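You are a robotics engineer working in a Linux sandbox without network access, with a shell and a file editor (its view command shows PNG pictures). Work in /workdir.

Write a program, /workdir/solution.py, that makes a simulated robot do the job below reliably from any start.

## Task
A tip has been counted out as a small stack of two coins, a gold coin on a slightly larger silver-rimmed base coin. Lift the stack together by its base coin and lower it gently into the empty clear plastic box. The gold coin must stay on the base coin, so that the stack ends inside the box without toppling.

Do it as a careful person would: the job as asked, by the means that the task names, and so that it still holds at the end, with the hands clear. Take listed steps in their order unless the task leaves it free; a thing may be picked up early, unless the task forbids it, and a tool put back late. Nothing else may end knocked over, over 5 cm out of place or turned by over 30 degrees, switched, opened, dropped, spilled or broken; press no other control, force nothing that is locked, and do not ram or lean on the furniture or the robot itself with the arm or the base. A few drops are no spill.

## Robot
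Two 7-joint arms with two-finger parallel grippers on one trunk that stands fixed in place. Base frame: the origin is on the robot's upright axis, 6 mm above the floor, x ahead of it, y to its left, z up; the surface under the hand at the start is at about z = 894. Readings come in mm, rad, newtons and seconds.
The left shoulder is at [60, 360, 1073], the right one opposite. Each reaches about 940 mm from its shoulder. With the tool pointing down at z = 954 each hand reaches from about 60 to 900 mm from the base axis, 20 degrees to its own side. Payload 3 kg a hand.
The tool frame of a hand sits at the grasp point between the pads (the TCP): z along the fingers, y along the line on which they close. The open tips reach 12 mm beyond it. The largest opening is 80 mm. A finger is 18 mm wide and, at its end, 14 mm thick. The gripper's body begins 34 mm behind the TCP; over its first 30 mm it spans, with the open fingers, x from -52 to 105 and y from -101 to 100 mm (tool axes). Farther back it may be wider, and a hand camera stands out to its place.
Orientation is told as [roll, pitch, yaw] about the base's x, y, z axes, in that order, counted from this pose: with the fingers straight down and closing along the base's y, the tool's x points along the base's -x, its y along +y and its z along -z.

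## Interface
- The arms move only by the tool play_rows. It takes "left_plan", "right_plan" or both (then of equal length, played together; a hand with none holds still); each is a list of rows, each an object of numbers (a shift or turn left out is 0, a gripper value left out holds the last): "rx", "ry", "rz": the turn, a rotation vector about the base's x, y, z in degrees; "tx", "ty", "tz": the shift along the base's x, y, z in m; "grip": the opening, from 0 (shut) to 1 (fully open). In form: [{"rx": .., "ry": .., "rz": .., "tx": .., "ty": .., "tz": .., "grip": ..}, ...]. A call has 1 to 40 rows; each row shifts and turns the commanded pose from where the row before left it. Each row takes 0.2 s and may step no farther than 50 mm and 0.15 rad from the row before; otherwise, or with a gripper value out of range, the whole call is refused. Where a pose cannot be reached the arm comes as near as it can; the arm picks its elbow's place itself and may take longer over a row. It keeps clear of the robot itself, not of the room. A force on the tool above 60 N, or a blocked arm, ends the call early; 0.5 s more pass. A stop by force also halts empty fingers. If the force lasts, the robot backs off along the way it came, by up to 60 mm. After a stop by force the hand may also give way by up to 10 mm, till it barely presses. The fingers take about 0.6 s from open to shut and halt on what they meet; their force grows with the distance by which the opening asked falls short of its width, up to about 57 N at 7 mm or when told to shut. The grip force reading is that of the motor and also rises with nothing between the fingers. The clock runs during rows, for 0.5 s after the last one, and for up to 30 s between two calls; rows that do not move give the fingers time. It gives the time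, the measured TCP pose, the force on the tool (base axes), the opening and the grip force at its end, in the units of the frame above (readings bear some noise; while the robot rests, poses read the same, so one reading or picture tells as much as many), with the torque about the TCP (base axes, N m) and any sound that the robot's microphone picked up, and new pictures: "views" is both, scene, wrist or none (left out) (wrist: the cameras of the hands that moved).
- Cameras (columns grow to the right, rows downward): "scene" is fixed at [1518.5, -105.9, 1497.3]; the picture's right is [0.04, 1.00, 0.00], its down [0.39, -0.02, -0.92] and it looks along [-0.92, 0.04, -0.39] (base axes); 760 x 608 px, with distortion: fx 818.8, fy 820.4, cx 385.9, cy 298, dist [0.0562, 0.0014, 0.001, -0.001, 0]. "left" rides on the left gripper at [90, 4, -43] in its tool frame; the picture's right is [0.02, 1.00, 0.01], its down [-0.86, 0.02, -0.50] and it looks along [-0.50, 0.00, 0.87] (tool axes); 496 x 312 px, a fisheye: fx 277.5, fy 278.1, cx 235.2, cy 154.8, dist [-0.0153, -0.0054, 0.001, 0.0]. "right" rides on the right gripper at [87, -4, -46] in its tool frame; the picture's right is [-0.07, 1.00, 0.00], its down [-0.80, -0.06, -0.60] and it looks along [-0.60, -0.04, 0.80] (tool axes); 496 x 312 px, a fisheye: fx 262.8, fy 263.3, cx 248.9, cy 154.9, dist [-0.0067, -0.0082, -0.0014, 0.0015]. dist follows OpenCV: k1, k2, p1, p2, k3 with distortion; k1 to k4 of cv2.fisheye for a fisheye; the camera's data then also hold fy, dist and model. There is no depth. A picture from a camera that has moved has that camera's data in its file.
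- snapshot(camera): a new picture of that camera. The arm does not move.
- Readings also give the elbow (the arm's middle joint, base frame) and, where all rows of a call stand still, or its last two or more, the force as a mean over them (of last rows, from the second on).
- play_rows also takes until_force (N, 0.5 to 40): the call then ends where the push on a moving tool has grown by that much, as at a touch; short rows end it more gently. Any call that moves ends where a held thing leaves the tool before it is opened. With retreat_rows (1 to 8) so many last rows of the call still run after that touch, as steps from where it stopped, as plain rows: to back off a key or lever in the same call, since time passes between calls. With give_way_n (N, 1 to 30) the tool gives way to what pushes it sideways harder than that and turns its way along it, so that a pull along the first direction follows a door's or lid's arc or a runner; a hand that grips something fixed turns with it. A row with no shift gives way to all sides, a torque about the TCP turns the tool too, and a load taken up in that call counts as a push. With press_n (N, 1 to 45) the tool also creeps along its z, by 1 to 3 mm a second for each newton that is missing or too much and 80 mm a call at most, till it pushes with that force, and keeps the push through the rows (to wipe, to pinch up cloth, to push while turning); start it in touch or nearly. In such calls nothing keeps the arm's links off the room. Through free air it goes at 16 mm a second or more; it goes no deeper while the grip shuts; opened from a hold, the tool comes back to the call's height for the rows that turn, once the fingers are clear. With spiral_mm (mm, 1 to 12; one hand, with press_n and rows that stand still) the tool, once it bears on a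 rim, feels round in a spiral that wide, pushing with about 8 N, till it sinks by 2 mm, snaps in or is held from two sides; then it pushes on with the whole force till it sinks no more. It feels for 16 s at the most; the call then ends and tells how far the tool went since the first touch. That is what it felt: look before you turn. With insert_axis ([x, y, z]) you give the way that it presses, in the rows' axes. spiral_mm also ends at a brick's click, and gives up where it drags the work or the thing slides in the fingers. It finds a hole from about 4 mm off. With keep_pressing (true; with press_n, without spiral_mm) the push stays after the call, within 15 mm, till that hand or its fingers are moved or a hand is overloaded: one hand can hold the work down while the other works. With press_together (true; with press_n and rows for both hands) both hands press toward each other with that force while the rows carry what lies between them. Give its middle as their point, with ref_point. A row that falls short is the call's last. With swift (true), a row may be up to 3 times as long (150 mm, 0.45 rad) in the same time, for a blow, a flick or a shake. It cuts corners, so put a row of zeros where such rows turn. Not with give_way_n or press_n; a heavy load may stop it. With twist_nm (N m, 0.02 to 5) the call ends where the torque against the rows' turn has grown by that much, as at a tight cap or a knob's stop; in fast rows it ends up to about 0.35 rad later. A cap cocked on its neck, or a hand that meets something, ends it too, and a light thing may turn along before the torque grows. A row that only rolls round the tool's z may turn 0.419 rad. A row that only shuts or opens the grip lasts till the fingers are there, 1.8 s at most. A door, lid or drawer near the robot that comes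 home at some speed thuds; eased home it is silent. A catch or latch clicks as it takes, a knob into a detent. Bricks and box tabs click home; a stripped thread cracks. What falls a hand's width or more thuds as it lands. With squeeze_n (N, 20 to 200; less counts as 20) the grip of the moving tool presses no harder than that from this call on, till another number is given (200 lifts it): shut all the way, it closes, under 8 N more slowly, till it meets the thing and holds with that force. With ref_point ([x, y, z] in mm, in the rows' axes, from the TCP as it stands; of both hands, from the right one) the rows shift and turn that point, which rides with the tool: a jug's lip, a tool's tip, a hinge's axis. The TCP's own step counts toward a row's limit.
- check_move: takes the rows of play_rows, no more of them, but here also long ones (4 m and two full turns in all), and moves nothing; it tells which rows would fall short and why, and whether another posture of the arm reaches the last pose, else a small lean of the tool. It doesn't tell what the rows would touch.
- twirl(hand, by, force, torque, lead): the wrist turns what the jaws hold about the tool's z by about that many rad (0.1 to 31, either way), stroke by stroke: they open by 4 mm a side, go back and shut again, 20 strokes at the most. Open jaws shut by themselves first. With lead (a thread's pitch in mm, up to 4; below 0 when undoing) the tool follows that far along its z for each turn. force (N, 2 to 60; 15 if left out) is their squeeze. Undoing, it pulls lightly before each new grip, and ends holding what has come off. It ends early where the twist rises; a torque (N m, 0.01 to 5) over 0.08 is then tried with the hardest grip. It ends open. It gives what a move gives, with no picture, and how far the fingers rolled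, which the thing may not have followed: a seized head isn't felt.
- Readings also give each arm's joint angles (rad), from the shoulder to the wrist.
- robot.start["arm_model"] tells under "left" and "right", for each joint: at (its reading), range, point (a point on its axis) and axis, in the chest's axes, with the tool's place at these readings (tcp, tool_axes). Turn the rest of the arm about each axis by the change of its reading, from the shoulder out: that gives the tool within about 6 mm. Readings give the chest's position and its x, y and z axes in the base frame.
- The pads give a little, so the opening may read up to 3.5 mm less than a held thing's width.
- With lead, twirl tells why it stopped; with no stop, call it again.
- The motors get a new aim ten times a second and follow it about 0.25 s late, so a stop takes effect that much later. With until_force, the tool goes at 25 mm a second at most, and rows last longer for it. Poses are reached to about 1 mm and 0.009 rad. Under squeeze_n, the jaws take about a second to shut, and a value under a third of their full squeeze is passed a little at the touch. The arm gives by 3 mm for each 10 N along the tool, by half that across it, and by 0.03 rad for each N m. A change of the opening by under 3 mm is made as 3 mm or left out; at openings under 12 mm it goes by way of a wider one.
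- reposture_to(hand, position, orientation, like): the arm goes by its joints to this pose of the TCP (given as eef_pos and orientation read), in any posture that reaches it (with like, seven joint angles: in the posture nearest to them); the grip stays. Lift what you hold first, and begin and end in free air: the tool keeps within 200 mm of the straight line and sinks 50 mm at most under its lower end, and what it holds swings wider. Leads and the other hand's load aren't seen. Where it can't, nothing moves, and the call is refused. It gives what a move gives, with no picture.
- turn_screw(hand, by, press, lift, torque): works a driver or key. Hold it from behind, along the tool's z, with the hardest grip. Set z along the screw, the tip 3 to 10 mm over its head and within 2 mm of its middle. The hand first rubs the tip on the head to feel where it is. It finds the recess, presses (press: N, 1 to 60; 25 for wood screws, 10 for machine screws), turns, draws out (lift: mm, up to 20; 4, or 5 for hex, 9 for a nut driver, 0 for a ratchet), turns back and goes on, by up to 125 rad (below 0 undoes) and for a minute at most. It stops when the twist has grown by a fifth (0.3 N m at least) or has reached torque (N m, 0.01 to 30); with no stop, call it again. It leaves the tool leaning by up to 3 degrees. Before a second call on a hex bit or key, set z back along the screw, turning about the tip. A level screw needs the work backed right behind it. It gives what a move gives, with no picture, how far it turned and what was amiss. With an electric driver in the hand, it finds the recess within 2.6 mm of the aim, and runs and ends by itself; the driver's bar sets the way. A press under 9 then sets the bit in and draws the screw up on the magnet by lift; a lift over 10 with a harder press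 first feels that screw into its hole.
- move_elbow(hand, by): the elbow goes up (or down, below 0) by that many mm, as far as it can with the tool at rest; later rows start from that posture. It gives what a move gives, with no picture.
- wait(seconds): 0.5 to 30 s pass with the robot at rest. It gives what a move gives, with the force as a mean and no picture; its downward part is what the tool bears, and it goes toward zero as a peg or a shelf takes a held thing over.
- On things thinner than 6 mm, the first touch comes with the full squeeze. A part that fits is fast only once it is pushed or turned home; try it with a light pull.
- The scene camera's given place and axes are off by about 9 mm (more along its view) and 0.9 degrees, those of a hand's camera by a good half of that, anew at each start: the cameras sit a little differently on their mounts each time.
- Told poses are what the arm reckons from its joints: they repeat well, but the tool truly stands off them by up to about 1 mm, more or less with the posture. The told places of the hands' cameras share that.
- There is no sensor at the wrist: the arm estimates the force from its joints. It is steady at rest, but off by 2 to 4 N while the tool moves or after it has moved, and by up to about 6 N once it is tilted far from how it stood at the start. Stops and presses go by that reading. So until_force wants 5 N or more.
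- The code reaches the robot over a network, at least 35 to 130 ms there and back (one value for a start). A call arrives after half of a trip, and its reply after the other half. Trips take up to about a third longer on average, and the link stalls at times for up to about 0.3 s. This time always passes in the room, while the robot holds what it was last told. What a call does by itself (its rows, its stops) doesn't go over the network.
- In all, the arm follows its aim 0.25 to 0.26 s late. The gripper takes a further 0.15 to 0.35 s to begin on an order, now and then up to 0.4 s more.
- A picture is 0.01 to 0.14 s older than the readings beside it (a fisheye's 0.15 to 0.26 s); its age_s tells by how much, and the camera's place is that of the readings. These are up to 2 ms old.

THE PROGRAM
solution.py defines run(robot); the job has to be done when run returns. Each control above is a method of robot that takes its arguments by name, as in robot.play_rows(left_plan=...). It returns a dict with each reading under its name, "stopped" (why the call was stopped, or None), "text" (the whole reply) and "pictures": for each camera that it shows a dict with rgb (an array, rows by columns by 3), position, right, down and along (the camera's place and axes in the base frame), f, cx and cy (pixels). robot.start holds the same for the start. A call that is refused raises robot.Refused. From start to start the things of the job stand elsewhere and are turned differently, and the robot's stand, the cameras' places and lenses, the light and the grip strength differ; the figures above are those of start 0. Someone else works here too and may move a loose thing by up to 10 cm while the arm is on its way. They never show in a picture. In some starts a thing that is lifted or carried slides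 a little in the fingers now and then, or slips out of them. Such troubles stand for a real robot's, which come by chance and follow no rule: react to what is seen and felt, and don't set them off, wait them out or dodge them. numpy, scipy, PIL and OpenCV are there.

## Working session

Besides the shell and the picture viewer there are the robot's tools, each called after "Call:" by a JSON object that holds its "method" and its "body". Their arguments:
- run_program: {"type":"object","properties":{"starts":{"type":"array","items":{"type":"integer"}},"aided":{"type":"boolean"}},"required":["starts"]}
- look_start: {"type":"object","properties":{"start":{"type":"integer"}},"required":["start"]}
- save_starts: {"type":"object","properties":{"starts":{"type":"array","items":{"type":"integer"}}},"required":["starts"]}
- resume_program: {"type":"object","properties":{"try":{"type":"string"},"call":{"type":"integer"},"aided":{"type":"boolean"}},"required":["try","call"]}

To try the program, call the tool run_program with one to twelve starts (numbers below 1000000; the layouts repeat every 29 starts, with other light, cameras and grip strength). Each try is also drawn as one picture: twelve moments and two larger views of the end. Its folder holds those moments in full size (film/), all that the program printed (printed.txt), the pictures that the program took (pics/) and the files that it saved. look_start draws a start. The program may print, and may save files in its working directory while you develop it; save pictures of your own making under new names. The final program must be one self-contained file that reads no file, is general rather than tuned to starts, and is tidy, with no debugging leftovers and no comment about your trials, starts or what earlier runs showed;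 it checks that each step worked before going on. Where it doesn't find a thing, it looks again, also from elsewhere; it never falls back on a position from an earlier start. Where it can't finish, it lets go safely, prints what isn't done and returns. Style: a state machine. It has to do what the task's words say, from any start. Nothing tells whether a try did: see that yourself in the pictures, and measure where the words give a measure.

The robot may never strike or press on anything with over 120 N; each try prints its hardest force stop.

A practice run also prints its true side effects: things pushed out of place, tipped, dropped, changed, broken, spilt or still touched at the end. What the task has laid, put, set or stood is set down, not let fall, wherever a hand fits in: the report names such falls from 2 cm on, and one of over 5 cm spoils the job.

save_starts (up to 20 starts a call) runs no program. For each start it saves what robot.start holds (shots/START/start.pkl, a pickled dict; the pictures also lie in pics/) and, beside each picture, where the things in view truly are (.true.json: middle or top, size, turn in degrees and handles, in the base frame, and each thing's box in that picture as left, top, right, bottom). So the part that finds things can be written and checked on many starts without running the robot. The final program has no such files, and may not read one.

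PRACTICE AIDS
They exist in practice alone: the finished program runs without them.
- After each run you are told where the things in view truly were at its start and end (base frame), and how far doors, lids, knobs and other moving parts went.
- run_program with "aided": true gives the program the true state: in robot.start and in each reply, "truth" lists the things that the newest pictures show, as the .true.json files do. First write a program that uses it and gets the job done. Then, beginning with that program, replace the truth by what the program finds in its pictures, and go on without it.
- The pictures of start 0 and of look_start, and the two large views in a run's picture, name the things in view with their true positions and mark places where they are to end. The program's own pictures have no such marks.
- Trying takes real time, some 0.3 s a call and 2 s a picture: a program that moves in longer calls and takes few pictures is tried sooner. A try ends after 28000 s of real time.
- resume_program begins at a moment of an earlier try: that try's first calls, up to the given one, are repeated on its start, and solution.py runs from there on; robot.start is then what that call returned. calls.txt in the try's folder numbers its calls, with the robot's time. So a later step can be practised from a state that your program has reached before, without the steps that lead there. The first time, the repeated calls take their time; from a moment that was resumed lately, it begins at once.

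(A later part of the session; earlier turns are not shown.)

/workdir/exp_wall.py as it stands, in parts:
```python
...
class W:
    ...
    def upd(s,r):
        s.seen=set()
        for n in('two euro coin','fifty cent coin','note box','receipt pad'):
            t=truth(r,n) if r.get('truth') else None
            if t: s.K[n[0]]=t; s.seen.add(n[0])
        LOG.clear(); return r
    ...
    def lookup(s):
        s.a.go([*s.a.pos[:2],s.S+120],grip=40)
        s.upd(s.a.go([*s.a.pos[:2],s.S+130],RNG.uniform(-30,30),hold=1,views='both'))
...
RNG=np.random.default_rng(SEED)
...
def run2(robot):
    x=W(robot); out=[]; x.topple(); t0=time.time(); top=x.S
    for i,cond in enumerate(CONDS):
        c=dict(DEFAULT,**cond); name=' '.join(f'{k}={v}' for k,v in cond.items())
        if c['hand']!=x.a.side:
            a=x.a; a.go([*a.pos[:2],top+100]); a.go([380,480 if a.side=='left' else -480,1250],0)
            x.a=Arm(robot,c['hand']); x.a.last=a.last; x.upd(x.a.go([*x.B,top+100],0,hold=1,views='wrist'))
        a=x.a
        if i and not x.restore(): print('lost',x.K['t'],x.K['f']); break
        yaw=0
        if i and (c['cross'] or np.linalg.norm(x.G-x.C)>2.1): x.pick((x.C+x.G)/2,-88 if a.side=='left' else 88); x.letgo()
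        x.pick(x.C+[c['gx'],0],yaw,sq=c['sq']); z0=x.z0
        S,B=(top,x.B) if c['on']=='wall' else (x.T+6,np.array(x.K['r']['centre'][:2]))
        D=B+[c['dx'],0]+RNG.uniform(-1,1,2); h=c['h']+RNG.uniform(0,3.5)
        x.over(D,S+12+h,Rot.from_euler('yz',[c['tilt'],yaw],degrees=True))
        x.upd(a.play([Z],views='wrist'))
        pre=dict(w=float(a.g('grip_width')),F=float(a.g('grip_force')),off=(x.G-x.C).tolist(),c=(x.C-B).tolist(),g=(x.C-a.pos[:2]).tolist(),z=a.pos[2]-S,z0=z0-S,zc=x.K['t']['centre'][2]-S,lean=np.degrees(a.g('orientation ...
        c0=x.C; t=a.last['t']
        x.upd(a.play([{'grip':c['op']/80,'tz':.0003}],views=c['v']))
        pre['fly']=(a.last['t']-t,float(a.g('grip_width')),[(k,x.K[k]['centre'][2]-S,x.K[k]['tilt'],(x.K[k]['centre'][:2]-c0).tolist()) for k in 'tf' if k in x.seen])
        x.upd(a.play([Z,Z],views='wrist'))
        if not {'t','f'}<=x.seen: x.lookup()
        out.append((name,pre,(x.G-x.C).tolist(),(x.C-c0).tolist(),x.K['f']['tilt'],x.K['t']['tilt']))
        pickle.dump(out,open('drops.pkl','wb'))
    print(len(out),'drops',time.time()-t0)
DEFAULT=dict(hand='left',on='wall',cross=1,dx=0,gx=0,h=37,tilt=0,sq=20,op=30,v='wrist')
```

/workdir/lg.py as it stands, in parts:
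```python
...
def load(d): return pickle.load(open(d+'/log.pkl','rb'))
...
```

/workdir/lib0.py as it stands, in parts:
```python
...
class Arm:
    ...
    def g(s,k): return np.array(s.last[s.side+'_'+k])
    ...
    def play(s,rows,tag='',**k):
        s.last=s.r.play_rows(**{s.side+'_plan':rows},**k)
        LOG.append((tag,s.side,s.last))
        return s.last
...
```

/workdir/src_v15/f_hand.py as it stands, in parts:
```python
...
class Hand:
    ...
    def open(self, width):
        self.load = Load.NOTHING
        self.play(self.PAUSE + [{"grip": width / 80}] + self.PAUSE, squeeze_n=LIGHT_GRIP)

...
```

Call:
{"method": "run_program", "body": {"starts": [123,6387,6416,6445,6474,6503], "aided": true}}

```text
start 123: the program ran to its end; ended at 1279 s after 692 calls; force stops 0; side effects: note box tipped; note box was pushed out of place; tub coin was pushed out of place; picture: runs/026_start123/film.png
truly, at the start (base frame, mm): two euro coin middle [628.0, 135.0, 910.0], turned -87.0 degrees; note box middle [675.0, 9.0, 947.0], turned 101.0 degrees; fifty cent coin middle [628.0, 135.0, 912.0], turned -87.0 degrees; receipt pad middle [628.0, 135.0, 906.0], turned -87.0 degrees; pay out key middle [788.0, 171.0, 936.0], slid to -0.0 (shut 0.0, open 2.0); ok key middle [791.0, 119.0, 936.0], slid to -0.0 (shut 0.0, open 2.0); plus five key middle [826.0, 173.0, 936.0], slid to -0.0 (shut 0.0, open 2.0)
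truly, at the end (base frame, mm): two euro coin middle [628.0, 126.0, 910.0], turned -145.0 degrees; note box middle [518.0, -75.0, 949.0], turned -178.0 degrees; fifty cent coin middle [630.0, 126.0, 912.0], turned -56.0 degrees; receipt pad middle [627.0, 128.0, 906.0], turned -84.0 degrees; ok key middle [791.0, 119.0, 936.0], slid to -0.0 (shut 0.0, open 2.0); pay out key middle [788.0, 171.0, 936.0], slid to -0.0 (shut 0.0, open 2.0); player card middle [781.0, 2.0, 951.0], turned -87.0 degrees; plus ten key middle [829.0, 121.0, 936.0], slid to -0.0 (shut 0.0, open 2.0); plus five key middle [826.0, 173.0, 936.0], slid to -0.0 (shut 0.0, open 2.0); player card middle [817.0, 4.0, 951.0], turned -87.0 degrees; card terminal middle [857.0, 149.0, 931.0], turned -87.0 degrees; player card middle [853.0, 6.0, 951.0], turned -87.0 degrees; card rack middle [851.0, 6.0, 916.0], turned -87.0 degrees; zero key middle [775.0, -104.0, 922.0], slid to -0.0 (shut 0.0, open 2.0); player card middle [889.0, 8.0, 951.0], turned -87.0 degrees; one key middle [801.0, -103.0, 922.0], slid to -0.0 (shut 0.0, open 2.0)
truly, parts that move: pay out key slides from 0 (shut) to 2 (open) mm: -0 at the start, -0 to -0 on the way, -0 at the end; ok key slides from 0 (shut) to 2 (open) mm: -0 at the start, -0 to -0 on the way, -0 at the end; plus five key slides from 0 (shut) to 2 (open) mm: -0 at the start, -0 to -0 on the way, -0 at the end; plus ten key slides from 0 (shut) to 2 (open) mm: -0 at the start, -0 to -0 on the way, -0 at the end; zero key slides from 0 (shut) to 2 (open) mm: -0 at the start, -0 to -0 on the way, -0 at the end; one key slides from 0 (shut) to 2 (open) mm: -0 at the start, -0 to -0 on the way, -0 at the end; comma key slides from 0 (shut) to 2 (open) mm: -0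 at the start, -0 to -0 on the way, -0 at the end; four key slides from 0 (shut) to 2 (open) mm: -0 at the start, -0 to -0 on the way, -0 at the end
tipped [576.1 -39.3 971.5] [ 0.85943669 75.28665428 90.87110631]
{'name': 'note box', 'centre': [533.0, -64.0, 949.0], 'size': [92.0, 92.0, 88.0], 'yaw': 179.0, 'tilt': 90, 'foot_top_z': [903.0, 995.0]}
50 drops 1347.3783657550812

start 6387: the program ran to its end; ended at 1225 s after 678 calls; force stops 0; side effects: note box tipped; note box was pushed out of place; picture: runs/026_start6387/film.png
truly, at the start (base frame, mm): two euro coin middle [628.0, 135.0, 910.0], turned -87.0 degrees; note box middle [675.0, 9.0, 947.0], turned 101.0 degrees; plus key middle [780.0, -188.0, 922.0], slid to -0.0 (shut 0.0, open 2.0); equals key middle [778.0, -160.0, 922.0], slid to -0.0 (shut 0.0, open 2.0); comma key middle [777.0, -132.0, 922.0], slid to -0.0 (shut 0.0, open 2.0); fifty cent coin middle [628.0, 135.0, 912.0], turned -87.0 degrees; minus key middle [806.0, -187.0, 922.0], slid to -0.0 (shut 0.0, open 2.0); three key middle [804.0, -159.0, 922.0], slid to -0.0 (shut 0.0, open 2.0); zero key middle [775.0, -104.0, 922.0], slid to -0.0 (shut 0.0, open 2.0); receipt pad middle [628.0, 135.0, 906.0], turned -87.0 degrees; two key middle [803.0, -131.0, 922.0], slid to -0.0 (shut 0.0, open 2.0); ten euro banknote middle [816.0, -253.0, 907.0], its own corners [[756.0, -292.0, 907.0], [882.0, -281.0, 907.0], [876.0, -215.0, 907.0], [750.0, -225.0, 907.0]], 100% lying open; times key middle [832.0, -185.0, 922.0], slid to -0.0 (shut 0.0, open 2.0); one key middle [801.0, -103.0, 922.0], slid to -0.0 (shut 0.0, open 2.0); six key middle [830.0, -157.0, 922.0], slid to -0.0 (shut 0.0, open 2.0); five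 key middle [829.0, -129.0, 922.0], slid to -0.0 (shut 0.0, open 2.0)
truly, at the end (base frame, mm): two euro coin middle [624.0, 128.0, 910.0], turned -78.0 degrees; note box middle [534.0, -57.0, 949.0], turned 176.0 degrees; fifty cent coin middle [623.0, 129.0, 912.0], turned -78.0 degrees; receipt pad middle [623.0, 127.0, 906.0], turned -87.0 degrees; ok key middle [791.0, 119.0, 936.0], slid to -0.0 (shut 0.0, open 2.0); pay out key middle [788.0, 171.0, 936.0], slid to -0.0 (shut 0.0, open 2.0); player card middle [781.0, 2.0, 951.0], turned -87.0 degrees; plus ten key middle [829.0, 121.0, 936.0], slid to -0.0 (shut 0.0, open 2.0); plus five key middle [826.0, 173.0, 936.0], slid to -0.0 (shut 0.0, open 2.0); player card middle [817.0, 4.0, 951.0], turned -87.0 degrees; card terminal middle [857.0, 149.0, 931.0], turned -87.0 degrees; player card middle [853.0, 6.0, 951.0], turned -87.0 degrees; card rack middle [851.0, 6.0, 916.0], turned -87.0 degrees; zero key middle [775.0, -104.0, 922.0], slid to -0.0 (shut 0.0, open 2.0); player card middle [889.0, 8.0, 951.0], turned -87.0 degrees; one key middle [801.0, -103.0, 922.0], slid to -0.0 (shut 0.0, open 2.0)
truly, parts that move: plus key slides from 0 (shut) to 2 (open) mm: -0 at the start, -0 to -0 on the way, -0 at the end; equals key slides from 0 (shut) to 2 (open) mm: -0 at the start, -0 to -0 on the way, -0 at the end; comma key slides from 0 (shut) to 2 (open) mm: -0 at the start, -0 to -0 on the way, -0 at the end; minus key slides from 0 (shut) to 2 (open) mm: -0 at the start, -0 to -0 on the way, -0 at the end; three key slides from 0 (shut) to 2 (open) mm: -0 at the start, -0 to -0 on the way, -0 at the end; zero key slides from 0 (shut) to 2 (open) mm: -0 at the start, -0 to -0 on the way,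 -0 at the end; two key slides from 0 (shut) to 2 (open) mm: -0 at the start, -0 to -0 on the way, -0 at the end; times key slides from 0 (shut) to 2 (open) mm: -0 at the start, -0 to -0 on the way, -0 at the end
tipped [574.2 -39.7 971. ] [ 0.80214091 75.00017538 90.98569787]
{'name': 'note box', 'centre': [528.0, -61.0, 949.0], 'size': [92.0, 92.0, 88.0], 'yaw': 178.0, 'tilt': 90, 'foot_top_z': [903.0, 995.0]}
50 drops 1283.9959495067596

start 6416: the program ran to its end; ended at 57 s after 28 calls; force stops 0; side effects: note box tipped; tub coin was pushed out of place; note box was pushed out of place; tub coin was dropped, not set down; picture: runs/026_start6416/film.png
truly, at the start (base frame, mm): two euro coin middle [628.0, 135.0, 910.0], turned -87.0 degrees; note box middle [675.0, 9.0, 947.0], turned 101.0 degrees; equals key middle [778.0, -160.0, 922.0], slid to -0.0 (shut 0.0, open 2.0); comma key middle [777.0, -132.0, 922.0], slid to -0.0 (shut 0.0, open 2.0); plus key middle [780.0, -188.0, 922.0], slid to -0.0 (shut 0.0, open 2.0); zero key middle [775.0, -104.0, 922.0], slid to -0.0 (shut 0.0, open 2.0); three key middle [804.0, -159.0, 922.0], slid to -0.0 (shut 0.0, open 2.0); two key middle [803.0, -131.0, 922.0], slid to -0.0 (shut 0.0, open 2.0); minus key middle [806.0, -187.0, 922.0], slid to -0.0 (shut 0.0, open 2.0); one key middle [801.0, -103.0, 922.0], slid to -0.0 (shut 0.0, open 2.0); player card middle [781.0, 2.0, 951.0], turned -87.0 degrees; six key middle [830.0, -157.0, 922.0], slid to -0.0 (shut 0.0, open 2.0); five key middle [829.0, -129.0, 922.0], slid to -0.0 (shut 0.0, open 2.0); times key middle [832.0, -185.0, 922.0], slid to -0.0 (shut 0.0, open 2.0); four key middle [827.0, -101.0, 922.0], slid to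 -0.0 (shut 0.0, open 2.0); player card middle [817.0, 4.0, 951.0], turned -87.0 degrees
truly, at the end (base frame, mm): two euro coin middle [571.0, 55.0, 904.0], turned -79.0 degrees; note box middle [589.0, -46.0, 949.0], turned -178.0 degrees; fifty cent coin middle [523.0, -56.0, 904.0], turned -84.0 degrees; receipt pad middle [628.0, 134.0, 906.0], turned -87.0 degrees; player card middle [781.0, 2.0, 951.0], turned -87.0 degrees; zero key middle [775.0, -104.0, 922.0], slid to -0.0 (shut 0.0, open 2.0); comma key middle [777.0, -132.0, 922.0], slid to -0.0 (shut 0.0, open 2.0); equals key middle [778.0, -160.0, 922.0], slid to -0.0 (shut 0.0, open 2.0); one key middle [801.0, -103.0, 922.0], slid to -0.0 (shut 0.0, open 2.0); player card middle [817.0, 4.0, 951.0], turned -87.0 degrees; plus key middle [780.0, -188.0, 922.0], slid to -0.0 (shut 0.0, open 2.0); two key middle [803.0, -131.0, 922.0], slid to -0.0 (shut 0.0, open 2.0); four key middle [827.0, -101.0, 922.0], slid to -0.0 (shut 0.0, open 2.0); minus key middle [806.0, -187.0, 922.0], slid to -0.0 (shut 0.0, open 2.0); ok key middle [791.0, 119.0, 936.0], slid to -0.0 (shut 0.0, open 2.0); player card middle [853.0, 6.0, 951.0], turned -87.0 degrees
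truly, parts that move: equals key slides from 0 (shut) to 2 (open) mm: -0 at the start, -0 to -0 on the way, -0 at the end; comma key slides from 0 (shut) to 2 (open) mm: -0 at the start, -0 to -0 on the way, -0 at the end; plus key slides from 0 (shut) to 2 (open) mm: -0 at the start, -0 to -0 on the way, -0 at the end; zero key slides from 0 (shut) to 2 (open) mm: -0 at the start, -0 to -0 on the way, -0 at the end; three key slides from 0 (shut) to 2 (open) mm: -0 at the start, -0 to -0 on the way, -0 at the end; two key slides from 0 (shut) to 2 (open) mm: -0 at the start, -0 to -0 on the way, -0 at the end; minus key slides from 0 (shut) to 2 (open) mm: -0 at the start, -0 to -0 on the way, -0 at the end; one key slides from 0 (shut) to 2 (open) mm: -0 at the start, -0 to -0 on the way, -0 at the end
tipped [575.5 -39.8 971.2] [ 0.40107046 74.82828804 90.41274007]
{'name': 'note box', 'centre': [524.0, -56.0, 949.0], 'size': [92.0, 92.0, 88.0], 'yaw': 180.0, 'tilt': 90, 'foot_top_z': [903.0, 995.0]}
lost {'name': 'two euro coin', 'centre': [571.0, 55.0, 904.0], 'size': [26.0, 26.0, 2.0], 'yaw': -79.0, 'tilt': 0, 'foot_top_z': [903.0, 905.0]} {'name': 'fifty cent coin', 'centre': [523.0, -56.0, 904.0], 'size': [24.0, 24.0, 2.0], 'yaw': -84.0, 'tilt': 0, 'foot_top_z': [903.0, 905.0]}
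1 drops 19.800387144088745

start 6445: the program ran to its end; ended at 1199 s after 641 calls; force stops 0; side effects: note box tipped; note box was pushed out of place; picture: runs/026_start6445/film.png
truly, at the start (base frame, mm): two euro coin middle [628.0, 135.0, 910.0], turned -87.0 degrees; note box middle [675.0, 9.0, 947.0], turned 101.0 degrees; fifty cent coin middle [628.0, 135.0, 912.0], turned -87.0 degrees; receipt pad middle [628.0, 135.0, 906.0], turned -87.0 degrees; equals key middle [778.0, -160.0, 922.0], slid to -0.0 (shut 0.0, open 2.0); comma key middle [777.0, -132.0, 922.0], slid to -0.0 (shut 0.0, open 2.0); plus key middle [780.0, -188.0, 922.0], slid to -0.0 (shut 0.0, open 2.0); zero key middle [775.0, -104.0, 922.0], slid to -0.0 (shut 0.0, open 2.0); player card middle [781.0, 2.0, 951.0], turned -87.0 degrees; three key middle [804.0, -159.0, 922.0], slid to -0.0 (shut 0.0, open 2.0); two key middle [803.0, -131.0, 922.0], slid to -0.0 (shut 0.0, open 2.0); pay out key middle [788.0, 171.0, 936.0], slid to -0.0 (shut 0.0, open 2.0); minus key middle [806.0, -187.0, 922.0], slid to -0.0 (shut 0.0, open 2.0); one key middle [801.0, -103.0, 922.0], slid to -0.0 (shut 0.0, open 2.0); six key middle [830.0, -157.0, 922.0], slid to -0.0 (shut 0.0, open 2.0); five key middle [829.0, -129.0, 922.0], slid to -0.0 (shut 0.0, open 2.0)
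truly, at the end (base frame, mm): two euro coin middle [652.0, 151.0, 910.0], turned -77.0 degrees; note box middle [525.0, -73.0, 949.0], turned 174.0 degrees; fifty cent coin middle [652.0, 151.0, 912.0], turned -77.0 degrees; receipt pad middle [652.0, 155.0, 906.0], turned -88.0 degrees; pay out key middle [788.0, 171.0, 936.0], slid to -0.0 (shut 0.0, open 2.0); ok key middle [791.0, 119.0, 936.0], slid to -0.0 (shut 0.0, open 2.0); plus five key middle [826.0, 173.0, 936.0], slid to -0.0 (shut 0.0, open 2.0); plus ten key middle [829.0, 121.0, 936.0], slid to -0.0 (shut 0.0, open 2.0); player card middle [781.0, 2.0, 951.0], turned -87.0 degrees; card terminal middle [857.0, 149.0, 931.0], turned -87.0 degrees; player card middle [817.0, 4.0, 951.0], turned -87.0 degrees; player card middle [853.0, 6.0, 951.0], turned -87.0 degrees; card rack middle [851.0, 6.0, 916.0], turned -87.0 degrees; player card middle [889.0, 8.0, 951.0], turned -87.0 degrees; zero key middle [775.0, -104.0, 922.0], slid to -0.0 (shut 0.0, open 2.0); one key middle [801.0, -103.0, 922.0], slid to -0.0 (shut 0.0, open 2.0)
truly, parts that move: equals key slides from 0 (shut) to 2 (open) mm: -0 at the start, -0 to -0 on the way, -0 at the end; comma key slides from 0 (shut) to 2 (open) mm: -0 at the start, -0 to -0 on the way, -0 at the end; plus key slides from 0 (shut) to 2 (open) mm: -0 at the start, -0 to -0 on the way, -0 at the end; zero key slides from 0 (shut) to 2 (open) mm: -0 at the start, -0 to -0 on the way, -0 at the end; three key slides from 0 (shut) to 2 (open) mm: -0 at the start, -0 to -0 on the way, -0 at the end; two key slides from 0 (shut) to 2 (open) mm: -0 at the start, -0 to -0 on the way, -0 at the end; pay out key slides from 0 (shut) to 2 (open) mm: -0 at the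 start, -0 to -0 on the way, -0 at the end; minus key slides from 0 (shut) to 2 (open) mm: -0 at the start, -0 to -0 on the way, -0 at the end
tipped [575.3 -40.8 971.7] [ 0.68754935 75.28665428 90.98569787]
{'name': 'note box', 'centre': [530.0, -67.0, 949.0], 'size': [92.0, 92.0, 88.0], 'yaw': 177.0, 'tilt': 90, 'foot_top_z': [903.0, 995.0]}
50 drops 1244.8160796165466

start 6474: the program ran to its end; ended at 1251 s after 678 calls; force stops 0; side effects: note box tipped; note box was pushed out of place; picture: runs/026_start6474/film.png
truly, at the start (base frame, mm): two euro coin middle [628.0, 135.0, 910.0], turned -87.0 degrees; note box middle [675.0, 9.0, 947.0], turned 101.0 degrees; equals key middle [778.0, -160.0, 922.0], slid to -0.0 (shut 0.0, open 2.0); comma key middle [777.0, -132.0, 922.0], slid to -0.0 (shut 0.0, open 2.0); plus key middle [780.0, -188.0, 922.0], slid to -0.0 (shut 0.0, open 2.0); zero key middle [775.0, -104.0, 922.0], slid to -0.0 (shut 0.0, open 2.0); fifty cent coin middle [628.0, 135.0, 912.0], turned -87.0 degrees; receipt pad middle [628.0, 135.0, 906.0], turned -87.0 degrees; player card middle [781.0, 2.0, 951.0], turned -87.0 degrees; three key middle [804.0, -159.0, 922.0], slid to -0.0 (shut 0.0, open 2.0); two key middle [803.0, -131.0, 922.0], slid to -0.0 (shut 0.0, open 2.0); minus key middle [806.0, -187.0, 922.0], slid to -0.0 (shut 0.0, open 2.0); one key middle [801.0, -103.0, 922.0], slid to -0.0 (shut 0.0, open 2.0); six key middle [830.0, -157.0, 922.0], slid to -0.0 (shut 0.0, open 2.0); five key middle [829.0, -129.0, 922.0], slid to -0.0 (shut 0.0, open 2.0); times key middle [832.0, -185.0, 922.0], slid to -0.0 (shut 0.0, open 2.0)
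truly, at the end (base frame, mm): two euro coin middle [631.0, 132.0, 910.0], turned -78.0 degrees; note box middle [578.0, -77.0, 949.0], turned 165.0 degrees; fifty cent coin middle [632.0, 132.0, 912.0], turned -78.0 degrees; receipt pad middle [631.0, 133.0, 906.0], turned -86.0 degrees; ok key middle [791.0, 119.0, 936.0], slid to -0.0 (shut 0.0, open 2.0); pay out key middle [788.0, 171.0, 936.0], slid to -0.0 (shut 0.0, open 2.0); player card middle [781.0, 2.0, 951.0], turned -87.0 degrees; plus ten key middle [829.0, 121.0, 936.0], slid to -0.0 (shut 0.0, open 2.0); plus five key middle [826.0, 173.0, 936.0], slid to -0.0 (shut 0.0, open 2.0); player card middle [817.0, 4.0, 951.0], turned -87.0 degrees; card terminal middle [857.0, 149.0, 931.0], turned -87.0 degrees; player card middle [853.0, 6.0, 951.0], turned -87.0 degrees; card rack middle [851.0, 6.0, 916.0], turned -87.0 degrees; zero key middle [775.0, -104.0, 922.0], slid to -0.0 (shut 0.0, open 2.0); player card middle [889.0, 8.0, 951.0], turned -87.0 degrees; one key middle [801.0, -103.0, 922.0], slid to -0.0 (shut 0.0, open 2.0)
truly, parts that move: equals key slides from 0 (shut) to 2 (open) mm: -0 at the start, -0 to -0 on the way, -0 at the end; comma key slides from 0 (shut) to 2 (open) mm: -0 at the start, -0 to -0 on the way, -0 at the end; plus key slides from 0 (shut) to 2 (open) mm: -0 at the start, -0 to -0 on the way, -0 at the end; zero key slides from 0 (shut) to 2 (open) mm: -0 at the start, -0 to -0 on the way, -0 at the end; three key slides from 0 (shut) to 2 (open) mm: -0 at the start, -0 to -0 on the way, -0 at the end; two key slides from 0 (shut) to 2 (open) mm: -0 at the start, -0 to -0 on the way, -0 at the end; minus key slides from 0 (shut) to 2 (open) mm: -0 at the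 start, -0 to -0 on the way, -0 at the end; one key slides from 0 (shut) to 2 (open) mm: -0 at the start, -0 to -0 on the way, -0 at the end
tipped [574.9 -39.4 971.1] [ 0.63025357 75.00017538 90.69921897]
{'name': 'note box', 'centre': [534.0, -65.0, 949.0], 'size': [92.0, 92.0, 88.0], 'yaw': 171.0, 'tilt': 90, 'foot_top_z': [903.0, 995.0]}
50 drops 1309.7152616977692

start 6503: the program ran to its end; ended at 1310 s after 716 calls; force stops 0; side effects: note box tipped; note box was pushed out of place; picture: runs/026_start6503/film.png
truly, at the start (base frame, mm): two euro coin middle [628.0, 135.0, 910.0], turned -87.0 degrees; note box middle [675.0, 9.0, 947.0], turned 101.0 degrees; plus key middle [780.0, -188.0, 922.0], slid to -0.0 (shut 0.0, open 2.0); fifty cent coin middle [628.0, 135.0, 912.0], turned -87.0 degrees; equals key middle [778.0, -160.0, 922.0], slid to -0.0 (shut 0.0, open 2.0); comma key middle [777.0, -132.0, 922.0], slid to -0.0 (shut 0.0, open 2.0); receipt pad middle [628.0, 135.0, 906.0], turned -87.0 degrees; zero key middle [775.0, -104.0, 922.0], slid to -0.0 (shut 0.0, open 2.0); minus key middle [806.0, -187.0, 922.0], slid to -0.0 (shut 0.0, open 2.0); three key middle [804.0, -159.0, 922.0], slid to -0.0 (shut 0.0, open 2.0); two key middle [803.0, -131.0, 922.0], slid to -0.0 (shut 0.0, open 2.0); one key middle [801.0, -103.0, 922.0], slid to -0.0 (shut 0.0, open 2.0); times key middle [832.0, -185.0, 922.0], slid to -0.0 (shut 0.0, open 2.0); six key middle [830.0, -157.0, 922.0], slid to -0.0 (shut 0.0, open 2.0); ten euro banknote middle [816.0, -253.0, 907.0], its own corners [[756.0, -292.0, 907.0], [882.0, -281.0, 907.0], [876.0, -215.0, 907.0], [750.0, -225.0, 907.0]], 100% lying open; five key middle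 [829.0, -129.0, 922.0], slid to -0.0 (shut 0.0, open 2.0)
truly, at the end (base frame, mm): two euro coin middle [635.0, 133.0, 910.0], turned -77.0 degrees; note box middle [529.0, -61.0, 949.0], turned 174.0 degrees; fifty cent coin middle [635.0, 133.0, 912.0], turned -98.0 degrees; receipt pad middle [634.0, 132.0, 906.0], turned -85.0 degrees; ok key middle [791.0, 119.0, 936.0], slid to -0.0 (shut 0.0, open 2.0); pay out key middle [788.0, 171.0, 936.0], slid to -0.0 (shut 0.0, open 2.0); plus ten key middle [829.0, 121.0, 936.0], slid to -0.0 (shut 0.0, open 2.0); player card middle [781.0, 2.0, 951.0], turned -87.0 degrees; plus five key middle [826.0, 173.0, 936.0], slid to -0.0 (shut 0.0, open 2.0); player card middle [817.0, 4.0, 951.0], turned -87.0 degrees; card terminal middle [857.0, 149.0, 931.0], turned -87.0 degrees; player card middle [853.0, 6.0, 951.0], turned -87.0 degrees; card rack middle [851.0, 6.0, 916.0], turned -87.0 degrees; zero key middle [775.0, -104.0, 922.0], slid to -0.0 (shut 0.0, open 2.0); player card middle [889.0, 8.0, 951.0], turned -87.0 degrees; one key middle [801.0, -103.0, 922.0], slid to -0.0 (shut 0.0, open 2.0)
truly, parts that move: plus key slides from 0 (shut) to 2 (open) mm: -0 at the start, -0 to -0 on the way, -0 at the end; equals key slides from 0 (shut) to 2 (open) mm: -0 at the start, -0 to -0 on the way, -0 at the end; comma key slides from 0 (shut) to 2 (open) mm: -0 at the start, -0 to -0 on the way, -0 at the end; zero key slides from 0 (shut) to 2 (open) mm: -0 at the start, -0 to -0 on the way, -0 at the end; minus key slides from 0 (shut) to 2 (open) mm: -0 at the start, -0 to -0 on the way, -0 at the end; three key slides from 0 (shut) to 2 (open) mm: -0 at the start, -0 to -0 on the way, -0 at the end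; two key slides from 0 (shut) to 2 (open) mm: -0 at the start, -0 to -0 on the way, -0 at the end; one key slides from 0 (shut) to 2 (open) mm: -0 at the start, -0 to -0 on the way, -0 at the end
tipped [575.4 -39.9 971.3] [ 0.68754935 75.11476694 90.58462741]
{'name': 'note box', 'centre': [529.0, -63.0, 949.0], 'size': [92.0, 92.0, 88.0], 'yaw': 174.0, 'tilt': 90, 'foot_top_z': [903.0, 995.0]}
50 drops 1410.753898859024
```

```bash
cd /workdir; cat > drops4.py <<'E'
import pickle,sys,numpy as np,collections
D=collections.defaultdict(lambda:collections.defaultdict(list))
for d in sys.argv[1:]:
    for c,pre,off,sh,tf,tt in pickle.load(open(d+'/drops.pkl','rb')):
        if pre['w']>23.3 and np.hypot(*pre['off'])<3.2 and pre['zc']>15: D[c][d].append(np.hypot(*off))
for c,v in sorted(D.items()):
    a=np.concatenate(list(v.values()))
    print('%-22s'%c,'n %d >2.5: %d >9: %d  '%(len(a),(a>2.5).sum(),(a>9).sum()),' | '.join(''.join('.' if o<1.5 else ',' if o<2.5 else 'o' if o<9 else 'X' for o in v[d]) for d in sys.argv[1:]))
E
python drops4.py runs/026_*; python - <<'E'
import pickle,glob,collections
for d in sorted(glob.glob('/workdir/runs/026_*')):
  L=pickle.load(open(d+'/drops.pkl','rb'))
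  print(d[-8:],collections.Counter((round(pre['fly'][0],1),round(pre['fly'][1])) for c,pre,*_ in L).most_common(4))
  for c,pre,off,sh,tf,tt in L:
    f=pre['fly'][2]
    if f and 6<f[0][1]<pre['zc']-1: print('   ',c,pre['zc'],[(k,z,t) for k,z,t,_ in f],off,sh)
E
```

```text
hand=right             n 94 >2.5: 32 >9: 10   ..XX..,,o..o.X.oo, | ..X.......Xo,.ooo..o |  | ..o...,.o...o.,..,.. | .o....o...o..,..oo | o..o.XX..Xo..,oXXo
on=pad                 n 78 >2.5: 1 >9: 0   ..............., | .............. |  | ................ | ................ | ..............o.
on=wall                n 66 >2.5: 24 >9: 4   o.oo.oo..,oo.o | ...o.o.o...oo. |  | ...,o.....o.., | o...o..XX,.. | ,.,oXX,.o.o.
start123 [((1.2, 30), 16), ((1.0, 30), 13), ((0.9, 30), 10), ((1.1, 30), 9)]
tart6387 [((1.2, 30), 31), ((1.3, 30), 6), ((1.5, 30), 5), ((1.6, 30), 4)]
tart6416 [((1.2, 30), 1)]
tart6445 [((1.2, 30), 26), ((1.5, 30), 6), ((1.3, 30), 6), ((1.6, 30), 6)]
tart6474 [((1.2, 30), 32), ((1.5, 30), 10), ((1.6, 30), 2), ((1.4, 30), 2)]
tart6503 [((1.2, 30), 19), ((1.1, 30), 12), ((1.5, 30), 9), ((1.0, 30), 4)]
```

```bash
cd /workdir && cat > phase.py <<'E'
import pickle,sys,numpy as np
np.set_printoptions(precision=2,suppress=True,linewidth=200)
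A=[]
for d in sys.argv[1:]:
    L=pickle.load(open(d+'/drops.pkl','rb'))
    for name in {l[0] for l in L}-{'on=pad'}:
        M=[l for l in L if l[0]==name]; z0=np.median([l[1]['z0'] for l in M])
        if len(M)<5: continue
        for c,pre,off,sh,tf,tt in M:
            if pre['w']>23.3 and np.hypot(*pre['off'])<3.2 and pre['zc']>15:
                A.append((pre['z']-z0,np.hypot(*off),np.hypot(*sh),np.hypot(*pre['c']),np.hypot(*pre['lean']),abs(pre['lean'][0]),abs(pre['lean'][1]),min(pre['tilt'],180-pre['tilt']),np.hypot(*pre['off']),abs(pre.get('g',[0])[0]),pre['w'],*off,*sh))
A=np.array(A); y=np.clip(np.log(A[:,1]+1),0,2.5); y-=y.mean()
P=np.arange(0.3,4,0.01); pw=np.array([abs((y*np.exp(2j*np.pi*A[:,0]/p)).sum())**2/(y**2).sum() for p in P])
print(len(A),'best periods',P[np.argsort(-pw)[:4]],np.sort(pw)[::-1][:4])
for k,n in((0,'h'),(3,'centre'),(4,'lean'),(5,'roll'),(6,'pitch'),(7,'tilt'),(8,'preoff'),(9,'gx'),(10,'w')): print(n,'z=%.1f'%(np.corrcoef(A[:,k],y)[0,1]*len(y)**.5),'mean %.2f'%A[:,k].mean(),end='; ')
print(); m=A[:,1]>2.5
print(' '.join('%d,%d/%d,%d'%tuple(r) for r in A[m][np.argsort(A[m,1])][:,11:]))
E
python phase.py runs/025_* runs/026_*
```

```text
176 best periods [3.99 3.98 3.97 3.96] [2.69 2.67 2.66 2.64]
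h z=-3.1 mean 38.43; centre z=1.4 mean 1.34; lean z=3.1 mean 0.21; roll z=2.2 mean 0.12; pitch z=2.1 mean 0.14; tilt z=1.8 mean 0.18; preoff z=-0.1 mean 0.29; gx z=-1.0 mean 0.48; w z=0.5 mean 24.39; 
-2,2/1,-1 -2,-2/0,1 0,3/0,-1 -3,0/0,0 -3,1/0,-1 -1,-3/0,0 -3,1/2,-1 2,-3/0,0 -3,2/-1,0 -2,-3/-2,-1 -3,2/1,0 -2,3/1,0 -4,0/0,0 0,-4/0,3 1,-4/1,4 1,4/0,-2 1,-4/0,0 -3,3/2,-1 -3,-3/0,0 -2,4/1,-1 2,-4/0,-1 -2,4/1,0 -3,-4/-1,4 3,4/-1,-2 0,5/0,-3 -4,-3/2,2 -5,0/1,0 1,5/0,1 1,5/-1,-2 1,-5/1,-2 -1,-5/-2,3 2,5/3,6 -4,4/3,-2 -4,4/1,0 4,-4/-2,2 -4,-4/0,-1 -5,3/0,-1 -3,5/1,-1 -4,-5/1,1 4,5/-1,0 -6,3/2,-2 -1,7/-1,0 -7,-1/-2,0 -3,8/-1,1 -8,5/-1,0 8,-5/-4,2 -4,-9/1,4 4,-11/0,0 -9,8/0,0 -8,10/0,0 13,0/-1,1 3,-14/0,-1 15,3/1,1 -17,6/0,1 8,18/-3,-5 6,-19/0,-1 -20,-4/-2,-1 -22,-3/0,0 22,4/0,0 -19,-12/-1,0 -10,-21/0,-1 6,-28/1,-2 1,-29/1,-6
```

```bash
cd /workdir && cat >> phase.py <<'E'
for k,n in((0,'h'),(4,'lean'),(5,'roll'),(6,'pitch')):
    o=np.argsort(A[:,k],kind='stable')
    print(n,' '.join('%.2f:%.0f/%.0f'%(A[c,k].mean(),100*(A[c,1]>2.5).mean(),100*(A[c,1]>9).mean()) for c in np.array_split(o,8)))
E
python phase.py runs/025_* runs/026_* | tail -4; python - <<'E'
import pickle,numpy as np
L=pickle.load(open('/workdir/runs/026_start6503/drops.pkl','rb'))
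print(' '.join('(%.2f %.2f|%.1f|%.0f)'%(*pre['lean'],pre['z']-pre['z0'],np.hypot(*off)) for c,pre,off,sh,tf,tt in L[:34]))
E
```

```text
h 36.72:45/9 37.45:41/14 37.79:45/9 38.25:36/9 38.70:36/23 39.03:32/9 39.43:27/14 40.07:23/0
lean 0.02:18/0 0.11:32/0 0.14:18/9 0.17:36/9 0.21:41/5 0.26:41/23 0.32:55/32 0.44:45/9
roll 0.00:41/9 0.00:23/0 0.05:32/14 0.11:27/9 0.11:23/0 0.15:64/23 0.20:23/9 0.32:55/23
pitch 0.00:23/5 0.00:27/14 0.10:36/9 0.11:27/0 0.11:36/14 0.17:32/9 0.25:59/27 0.36:45/9
(0.00 0.00|125.1|2) (0.00 0.11|39.5|1) (-0.40 0.00|38.2|2) (0.00 0.00|37.2|4) (-0.46 0.11|38.6|23) (-0.23 0.00|39.3|12) (-0.11 0.23|37.8|2) (0.00 -0.11|39.7|8) (-0.29 0.00|38.4|0) (0.23 -0.29|37.3|5) (0.00 0.00|39.2|0) (-0.17 0.11|37.1|4) (-0.23 0.00|39.3|2) (-0.11 0.11|38.8|1) (-0.34 -0.06|38.9|4) (-0.11 0.11|37.4|1) (-0.23 -0.52|39.6|5) (0.11 0.23|39.4|0) (0.11 -0.29|38.9|3) (0.11 0.00|37.5|1) (0.11 0.23|38.5|15) (0.11 -0.23|40.0|1) (0.29 0.00|37.4|20) (0.00 -0.11|39.5|0) (-0.11 0.40|39.4|1) (0.11 -0.11|37.7|22) (0.11 0.11|36.0|4) (-0.11 -0.11|39.0|1) (0.00 0.17|35.9|0) (0.23 0.40|37.3|2) (0.40 -0.29|37.9|3) (0.29 -0.17|38.4|20) (0.00 -0.23|37.5|22) (0.00 0.00|37.9|4)
```

```bash
cd /workdir && python - <<'E'
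s=open('exp_wall.py').read()
s=s.replace("z0=x.z0\n        S,B","z0=x.z0; Rg=a.rot; lg=np.degrees(a.g('orientation')[:2])\n        S,B")
s=s.replace("""        x.upd(a.play([Z],views='wrist'))
        pre=""","""        th=RNG.uniform(0,2*np.pi); want=c['t']*np.array([np.cos(th),np.sin(th)])
        def tilt():
            n=(a.rot*Rg.inv()).apply([0,0,1.]); return np.degrees([-n[1],n[0]])
        a.play([Z,Z],squeeze_n=20); hist=[tilt()-want]
        for _ in range(6):
            if np.linalg.norm(hist[-1])<0.06: break
            a.play([{'rx':-float(hist[-1][0]),'ry':-float(hist[-1][1])},Z,Z]); hist.append(tilt()-want)
        x.upd(robot.snapshot(camera=a.side))
        pre=""")
s=s.replace("""        x.upd(a.play([{'grip':c['op']/80,'tz':.0003}],views=c['v']))
""","""        x.upd(a.play([{'grip':c['op']/80},Z,Z],views='wrist'))
        pre.update(hist=np.array(hist),want=want,after=tilt(),lg=lg)
""")
i=s.index("        pre['fly']"); j=s.index("        if not {'t','f'}<=x.seen: x.lookup()\n        out")
s=s[:i]+s[j:]
s=s.replace("DEFAULT=dict(","DEFAULT=dict(t=0,")
open('exp_wall.py','w').write(s)
E
(echo "SEED=3;CONDS=[dict(t=0,sq=20),dict(t=0,sq=55),dict(t=.4,sq=20),dict(t=0,sq=20),dict(t=0,sq=55),dict(t=.4,sq=55),dict(t=2)]*20"; cat lib0.py exp_wall.py) > solution.py; python -m py_compile solution.py
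```

```text
(no output)
```

Call:
{"method": "run_program", "body": {"starts": [123,6474,6503], "aided": true}}

```text
start 123: the program ran to its end; ended at 4841 s after 2966 calls; force stops 0; side effects: note box tipped; tub coin was pushed out of place; note box was pushed out of place; tub coin was dropped, not set down; tub coin was dropped, not set down; picture: runs/027_start123/film.png
truly, at the start (base frame, mm): two euro coin middle [628.0, 135.0, 910.0], turned -87.0 degrees; note box middle [675.0, 9.0, 947.0], turned 101.0 degrees; fifty cent coin middle [628.0, 135.0, 912.0], turned -87.0 degrees; receipt pad middle [628.0, 135.0, 906.0], turned -87.0 degrees; pay out key middle [788.0, 171.0, 936.0], slid to -0.0 (shut 0.0, open 2.0); ok key middle [791.0, 119.0, 936.0], slid to -0.0 (shut 0.0, open 2.0); plus five key middle [826.0, 173.0, 936.0], slid to -0.0 (shut 0.0, open 2.0)
truly, at the end (base frame, mm): 
truly, parts that move: pay out key slides from 0 (shut) to 2 (open) mm: -0 at the start, -0 to -0 on the way, -0 at the end; ok key slides from 0 (shut) to 2 (open) mm: -0 at the start, -0 to -0 on the way, -0 at the end; plus five key slides from 0 (shut) to 2 (open) mm: -0 at the start, -0 to -0 on the way, -0 at the end; plus ten key slides from 0 (shut) to 2 (open) mm: -0 at the start, -0 to -0 on the way, -0 at the end; zero key slides from 0 (shut) to 2 (open) mm: -0 at the start, -0 to -0 on the way, -0 at the end; one key slides from 0 (shut) to 2 (open) mm: -0 at the start, -0 to -0 on the way, -0 at the end; comma key slides from 0 (shut) to 2 (open) mm: -0 at the start, -0 to -0 on the way, -0 at the end; four key slides from 0 (shut) to 2 (open) mm: -0 at the start, -0 to -0 on the way, -0 at the end
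tipped [575.  -40.2 971.5] [ 2.00535228 75.28665428 91.90243034]
{'name': 'note box', 'centre': [530.0, -56.0, 949.0], 'size': [92.0, 92.0, 88.0], 'yaw': 179.0, 'tilt': 90, 'foot_top_z': [903.0, 995.0]}
140 drops 3692.5733649730682

start 6474: the program ran to its end; ended at 4210 s after 2554 calls; force stops 0; side effects: note box tipped; note box was pushed out of place; picture: runs/027_start6474/film.png
truly, at the start (base frame, mm): two euro coin middle [628.0, 135.0, 910.0], turned -87.0 degrees; note box middle [675.0, 9.0, 947.0], turned 101.0 degrees; equals key middle [778.0, -160.0, 922.0], slid to -0.0 (shut 0.0, open 2.0); comma key middle [777.0, -132.0, 922.0], slid to -0.0 (shut 0.0, open 2.0); plus key middle [780.0, -188.0, 922.0], slid to -0.0 (shut 0.0, open 2.0); zero key middle [775.0, -104.0, 922.0], slid to -0.0 (shut 0.0, open 2.0); fifty cent coin middle [628.0, 135.0, 912.0], turned -87.0 degrees; receipt pad middle [628.0, 135.0, 906.0], turned -87.0 degrees; player card middle [781.0, 2.0, 951.0], turned -87.0 degrees; three key middle [804.0, -159.0, 922.0], slid to -0.0 (shut 0.0, open 2.0); two key middle [803.0, -131.0, 922.0], slid to -0.0 (shut 0.0, open 2.0); minus key middle [806.0, -187.0, 922.0], slid to -0.0 (shut 0.0, open 2.0); one key middle [801.0, -103.0, 922.0], slid to -0.0 (shut 0.0, open 2.0); six key middle [830.0, -157.0, 922.0], slid to -0.0 (shut 0.0, open 2.0); five key middle [829.0, -129.0, 922.0], slid to -0.0 (shut 0.0, open 2.0); times key middle [832.0, -185.0, 922.0], slid to -0.0 (shut 0.0, open 2.0)
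truly, at the end (base frame, mm): two euro coin middle [537.0, -38.0, 996.0], turned 19.0 degrees; note box middle [527.0, -47.0, 949.0], turned 175.0 degrees; fifty cent coin middle [528.0, -52.0, 998.0], turned 12.0 degrees; receipt pad middle [628.0, 135.0, 906.0], turned -87.0 degrees; player card middle [781.0, 2.0, 951.0], turned -87.0 degrees; zero key middle [775.0, -104.0, 922.0], slid to -0.0 (shut 0.0, open 2.0); comma key middle [777.0, -132.0, 922.0], slid to -0.0 (shut 0.0, open 2.0); equals key middle [778.0, -160.0, 922.0], slid to -0.0 (shut 0.0, open 2.0); one key middle [801.0, -103.0, 922.0], slid to -0.0 (shut 0.0, open 2.0); player card middle [817.0, 4.0, 951.0], turned -87.0 degrees; plus key middle [780.0, -188.0, 922.0], slid to -0.0 (shut 0.0, open 2.0); four key middle [827.0, -101.0, 922.0], slid to -0.0 (shut 0.0, open 2.0); ok key middle [791.0, 119.0, 936.0], slid to -0.0 (shut 0.0, open 2.0); minus key middle [806.0, -187.0, 922.0], slid to -0.0 (shut 0.0, open 2.0); player card middle [853.0, 6.0, 951.0], turned -87.0 degrees; calculator middle [839.0, -143.0, 912.0], turned -87.0 degrees
truly, parts that move: equals key slides from 0 (shut) to 2 (open) mm: -0 at the start, -0 to -0 on the way, -0 at the end; comma key slides from 0 (shut) to 2 (open) mm: -0 at the start, -0 to -0 on the way, -0 at the end; plus key slides from 0 (shut) to 2 (open) mm: -0 at the start, -0 to -0 on the way, -0 at the end; zero key slides from 0 (shut) to 2 (open) mm: -0 at the start, -0 to -0 on the way, -0 at the end; three key slides from 0 (shut) to 2 (open) mm: -0 at the start, -0 to -0 on the way, -0 at the end; two key slides from 0 (shut) to 2 (open) mm: -0 at the start, -0 to -0 on the way, -0 at the end; minus key slides from 0 (shut) to 2 (open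) mm: -0 at the start, -0 to -0 on the way, -0 at the end; one key slides from 0 (shut) to 2 (open) mm: -0 at the start, -0 to -0 on the way, -0 at the end
tipped [575.3 -39.6 971.7] [ 0.11459156 75.2293585  90.12626117]
{'name': 'note box', 'centre': [538.0, -63.0, 949.0], 'size': [92.0, 92.0, 88.0], 'yaw': 177.0, 'tilt': 90, 'foot_top_z': [903.0, 995.0]}
140 drops 4641.288911819458

start 6503: the program ran to its end; ended at 3068 s after 1847 calls; force stops 0; side effects: note box tipped; tub coin was pushed out of place; note box was pushed out of place; picture: runs/027_start6503/film.png
truly, at the start (base frame, mm): two euro coin middle [628.0, 135.0, 910.0], turned -87.0 degrees; note box middle [675.0, 9.0, 947.0], turned 101.0 degrees; plus key middle [780.0, -188.0, 922.0], slid to -0.0 (shut 0.0, open 2.0); fifty cent coin middle [628.0, 135.0, 912.0], turned -87.0 degrees; equals key middle [778.0, -160.0, 922.0], slid to -0.0 (shut 0.0, open 2.0); comma key middle [777.0, -132.0, 922.0], slid to -0.0 (shut 0.0, open 2.0); receipt pad middle [628.0, 135.0, 906.0], turned -87.0 degrees; zero key middle [775.0, -104.0, 922.0], slid to -0.0 (shut 0.0, open 2.0); minus key middle [806.0, -187.0, 922.0], slid to -0.0 (shut 0.0, open 2.0); three key middle [804.0, -159.0, 922.0], slid to -0.0 (shut 0.0, open 2.0); two key middle [803.0, -131.0, 922.0], slid to -0.0 (shut 0.0, open 2.0); one key middle [801.0, -103.0, 922.0], slid to -0.0 (shut 0.0, open 2.0); times key middle [832.0, -185.0, 922.0], slid to -0.0 (shut 0.0, open 2.0); six key middle [830.0, -157.0, 922.0], slid to -0.0 (shut 0.0, open 2.0); ten euro banknote middle [816.0, -253.0, 907.0], its own corners [[756.0, -292.0, 907.0], [882.0, -281.0, 907.0], [876.0, -215.0, 907.0], [750.0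, -225.0, 907.0]], 100% lying open; five key middle [829.0, -129.0, 922.0], slid to -0.0 (shut 0.0, open 2.0)
truly, at the end (base frame, mm): two euro coin middle [598.0, -120.0, 996.0], turned 81.0 degrees; note box middle [598.0, -121.0, 949.0], turned -170.0 degrees; fifty cent coin middle [647.0, -246.0, 904.0], turned 124.0 degrees; plus key middle [780.0, -188.0, 922.0], slid to -0.0 (shut 0.0, open 2.0); equals key middle [778.0, -160.0, 922.0], slid to -0.0 (shut 0.0, open 2.0); comma key middle [777.0, -132.0, 922.0], slid to -0.0 (shut 0.0, open 2.0); zero key middle [775.0, -104.0, 922.0], slid to -0.0 (shut 0.0, open 2.0); minus key middle [806.0, -187.0, 922.0], slid to -0.0 (shut 0.0, open 2.0); three key middle [804.0, -159.0, 922.0], slid to -0.0 (shut 0.0, open 2.0); two key middle [803.0, -131.0, 922.0], slid to -0.0 (shut 0.0, open 2.0); one key middle [801.0, -103.0, 922.0], slid to -0.0 (shut 0.0, open 2.0); six key middle [830.0, -157.0, 922.0], slid to -0.0 (shut 0.0, open 2.0); ten euro banknote middle [816.0, -253.0, 907.0], its own corners [[756.0, -292.0, 907.0], [882.0, -281.0, 907.0], [876.0, -215.0, 907.0], [750.0, -225.0, 907.0]], 100% lying open; five key middle [829.0, -129.0, 922.0], slid to -0.0 (shut 0.0, open 2.0); four key middle [827.0, -101.0, 922.0], slid to -0.0 (shut 0.0, open 2.0); calculator middle [839.0, -143.0, 912.0], turned -87.0 degrees
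truly, parts that move: plus key slides from 0 (shut) to 2 (open) mm: -0 at the start, -0 to -0 on the way, -0 at the end; equals key slides from 0 (shut) to 2 (open) mm: -0 at the start, -0 to -0 on the way, -0 at the end; comma key slides from 0 (shut) to 2 (open) mm: -0 at the start, -0 to -0 on the way, -0 at the end; zero key slides from 0 (shut) to 2 (open) mm: -0 at the start, -0 to -0 on the way, -0 at the end; minus key slides from 0 (shut) to 2 (open) mm: -0 at the start, -0 to -0 on the way, -0 at the end; three key slides from 0 (shut) to 2 (open) mm: -0 at the start, -0 to -0 on the way, -0 at the end; two key slides from 0 (shut) to 2 (open) mm: -0 at the start, -0 to -0 on the way, -0 at the end; one key slides from 0 (shut) to 2 (open) mm: -0 at the start, -0 to -0 on the way, -0 at the end
tipped [575.2 -40.2 970.2] [ 0.63025357 75.11476694 90.69921897]
{'name': 'note box', 'centre': [531.0, -57.0, 949.0], 'size': [92.0, 92.0, 88.0], 'yaw': -179.0, 'tilt': 90, 'foot_top_z': [903.0, 995.0]}
the rows must be a list of 1 to 40 entries
```

```bash
cd /workdir; python drops4.py runs/027_*; cat > tilt.py <<'E'
import pickle,sys,numpy as np
np.set_printoptions(precision=2,suppress=True,linewidth=200)
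L=[l for d in sys.argv[1:] for l in pickle.load(open(d+'/drops.pkl','rb'))]
L=[l for l in L if l[1]['w']>23.3 and np.hypot(*l[1]['off'])<3.2 and l[1]['zc']>15]
off=np.array([np.hypot(*l[2]) for l in L])
n=lambda v:np.linalg.norm(v,axis=-1)
bef=n(np.array([l[1]['hist'][-1]+l[1]['want'] for l in L])); aft=n(np.array([l[1]['after'] for l in L])); lean=n(np.array([l[1]['lean'] for l in L]))
tt=np.array([min(l[1]['tilt'],180-l[1]['tilt']) for l in L])
for nm,v in(('before',bef),('after',aft),('lean',lean),('lg',n(np.array([l[1]['lg'] for l in L]))),('h',np.array([l[1]['z'] for l in L]))):
    o=np.argsort(v,kind='stable'); print(nm,' '.join('%.2f:%.0f/%.0f/t%.0f'%(v[c].mean(),100*(off[c]>2.5).mean(),100*(off[c]>9).mean(),100*(tt[c]>0).mean()) for c in np.array_split(o,8)))
print('iterations',np.bincount([len(l[1]['hist'])-1 for l in L]))
for l in L[3:9]: print(l[1]['hist'].round(2).tolist(),(l[1]['after']-l[1]['want']).round(2))
E
python tilt.py runs/027_*
```

```text
t=0 sq=20              n 64 >2.5: 20 >9: 8   . | o...o....o.o..X,..o....o...X...o..... | o..o...XX.X.X.,..oX..Xo..o
t=0 sq=55              n 67 >2.5: 20 >9: 5   . | ......o.oo..,X...o,......o..oo..,...... | ..o....ooXoX..X..o.o.X.o..o
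t=0.4 sq=20            n 32 >2.5: 12 >9: 5    | ..,o,.,,o.X,.oo,X,Xo | ,.,X.o..,.Xo
t=0.4 sq=55            n 34 >2.5: 12 >9: 3    | ...o...X.,.oo,.,o,., | ,.oo,o..X,o,Xo
t=2                    n 30 >2.5: 25 >9: 16    | XXo.XoX.o,oXXooXo.XX | .oXoXXXXXX
before 0.00:17/0/t0 0.00:34/17/t0 0.05:34/7/t0 0.17:29/18/t0 0.33:39/7/t4 0.48:36/11/t50 0.73:43/18/t82 2.07:82/54/t100
after 0.00:17/3/t0 0.00:31/14/t3 0.07:21/7/t0 0.23:29/14/t7 0.38:39/4/t14 0.49:57/21/t43 0.74:36/11/t68 2.09:86/57/t100
lean 0.04:34/0/t0 0.12:34/17/t0 0.17:28/7/t0 0.25:43/18/t4 0.35:14/7/t14 0.52:29/14/t36 0.78:46/11/t82 2.09:86/57/t100
lg 0.00:28/10/t38 0.10:38/7/t24 0.11:41/17/t28 0.13:43/32/t21 0.16:36/21/t32 0.20:57/18/t43 0.26:36/7/t14 0.34:36/18/t32
h 49.08:48/24/t34 49.59:41/10/t31 50.12:55/24/t21 50.57:18/11/t29 51.06:36/7/t29 51.38:29/25/t25 51.82:46/11/t32 52.41:39/18/t32
iterations [ 49  22   2   0   0   2 152]
[[-0.52, -0.12], [-0.0, 0.0]] [-0.  0.]
[[0.4, 0.04], [-0.35, -0.08], [0.11, 0.04], [0.11, 0.04], [0.11, 0.04], [-0.4, -0.08], [0.11, 0.04]] [0.11 0.04]
[[-0.46, -0.11], [-0.0, 0.0]] [-0.  0.]
[[-0.0, 0.0]] [-0.  0.]
[[0.27, -0.25], [-0.24, 0.15], [0.04, -0.14], [0.04, -0.14], [0.04, -0.14], [-0.01, 0.32], [0.1, -0.14]] [ 0.1  -0.14]
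[[-0.35, 2.49], [-0.07, 0.26], [-0.07, -0.2], [-0.07, -0.2], [-0.07, -0.2], [0.33, 0.26], [-0.18, 0.32]] [-0.18  0.32]
```

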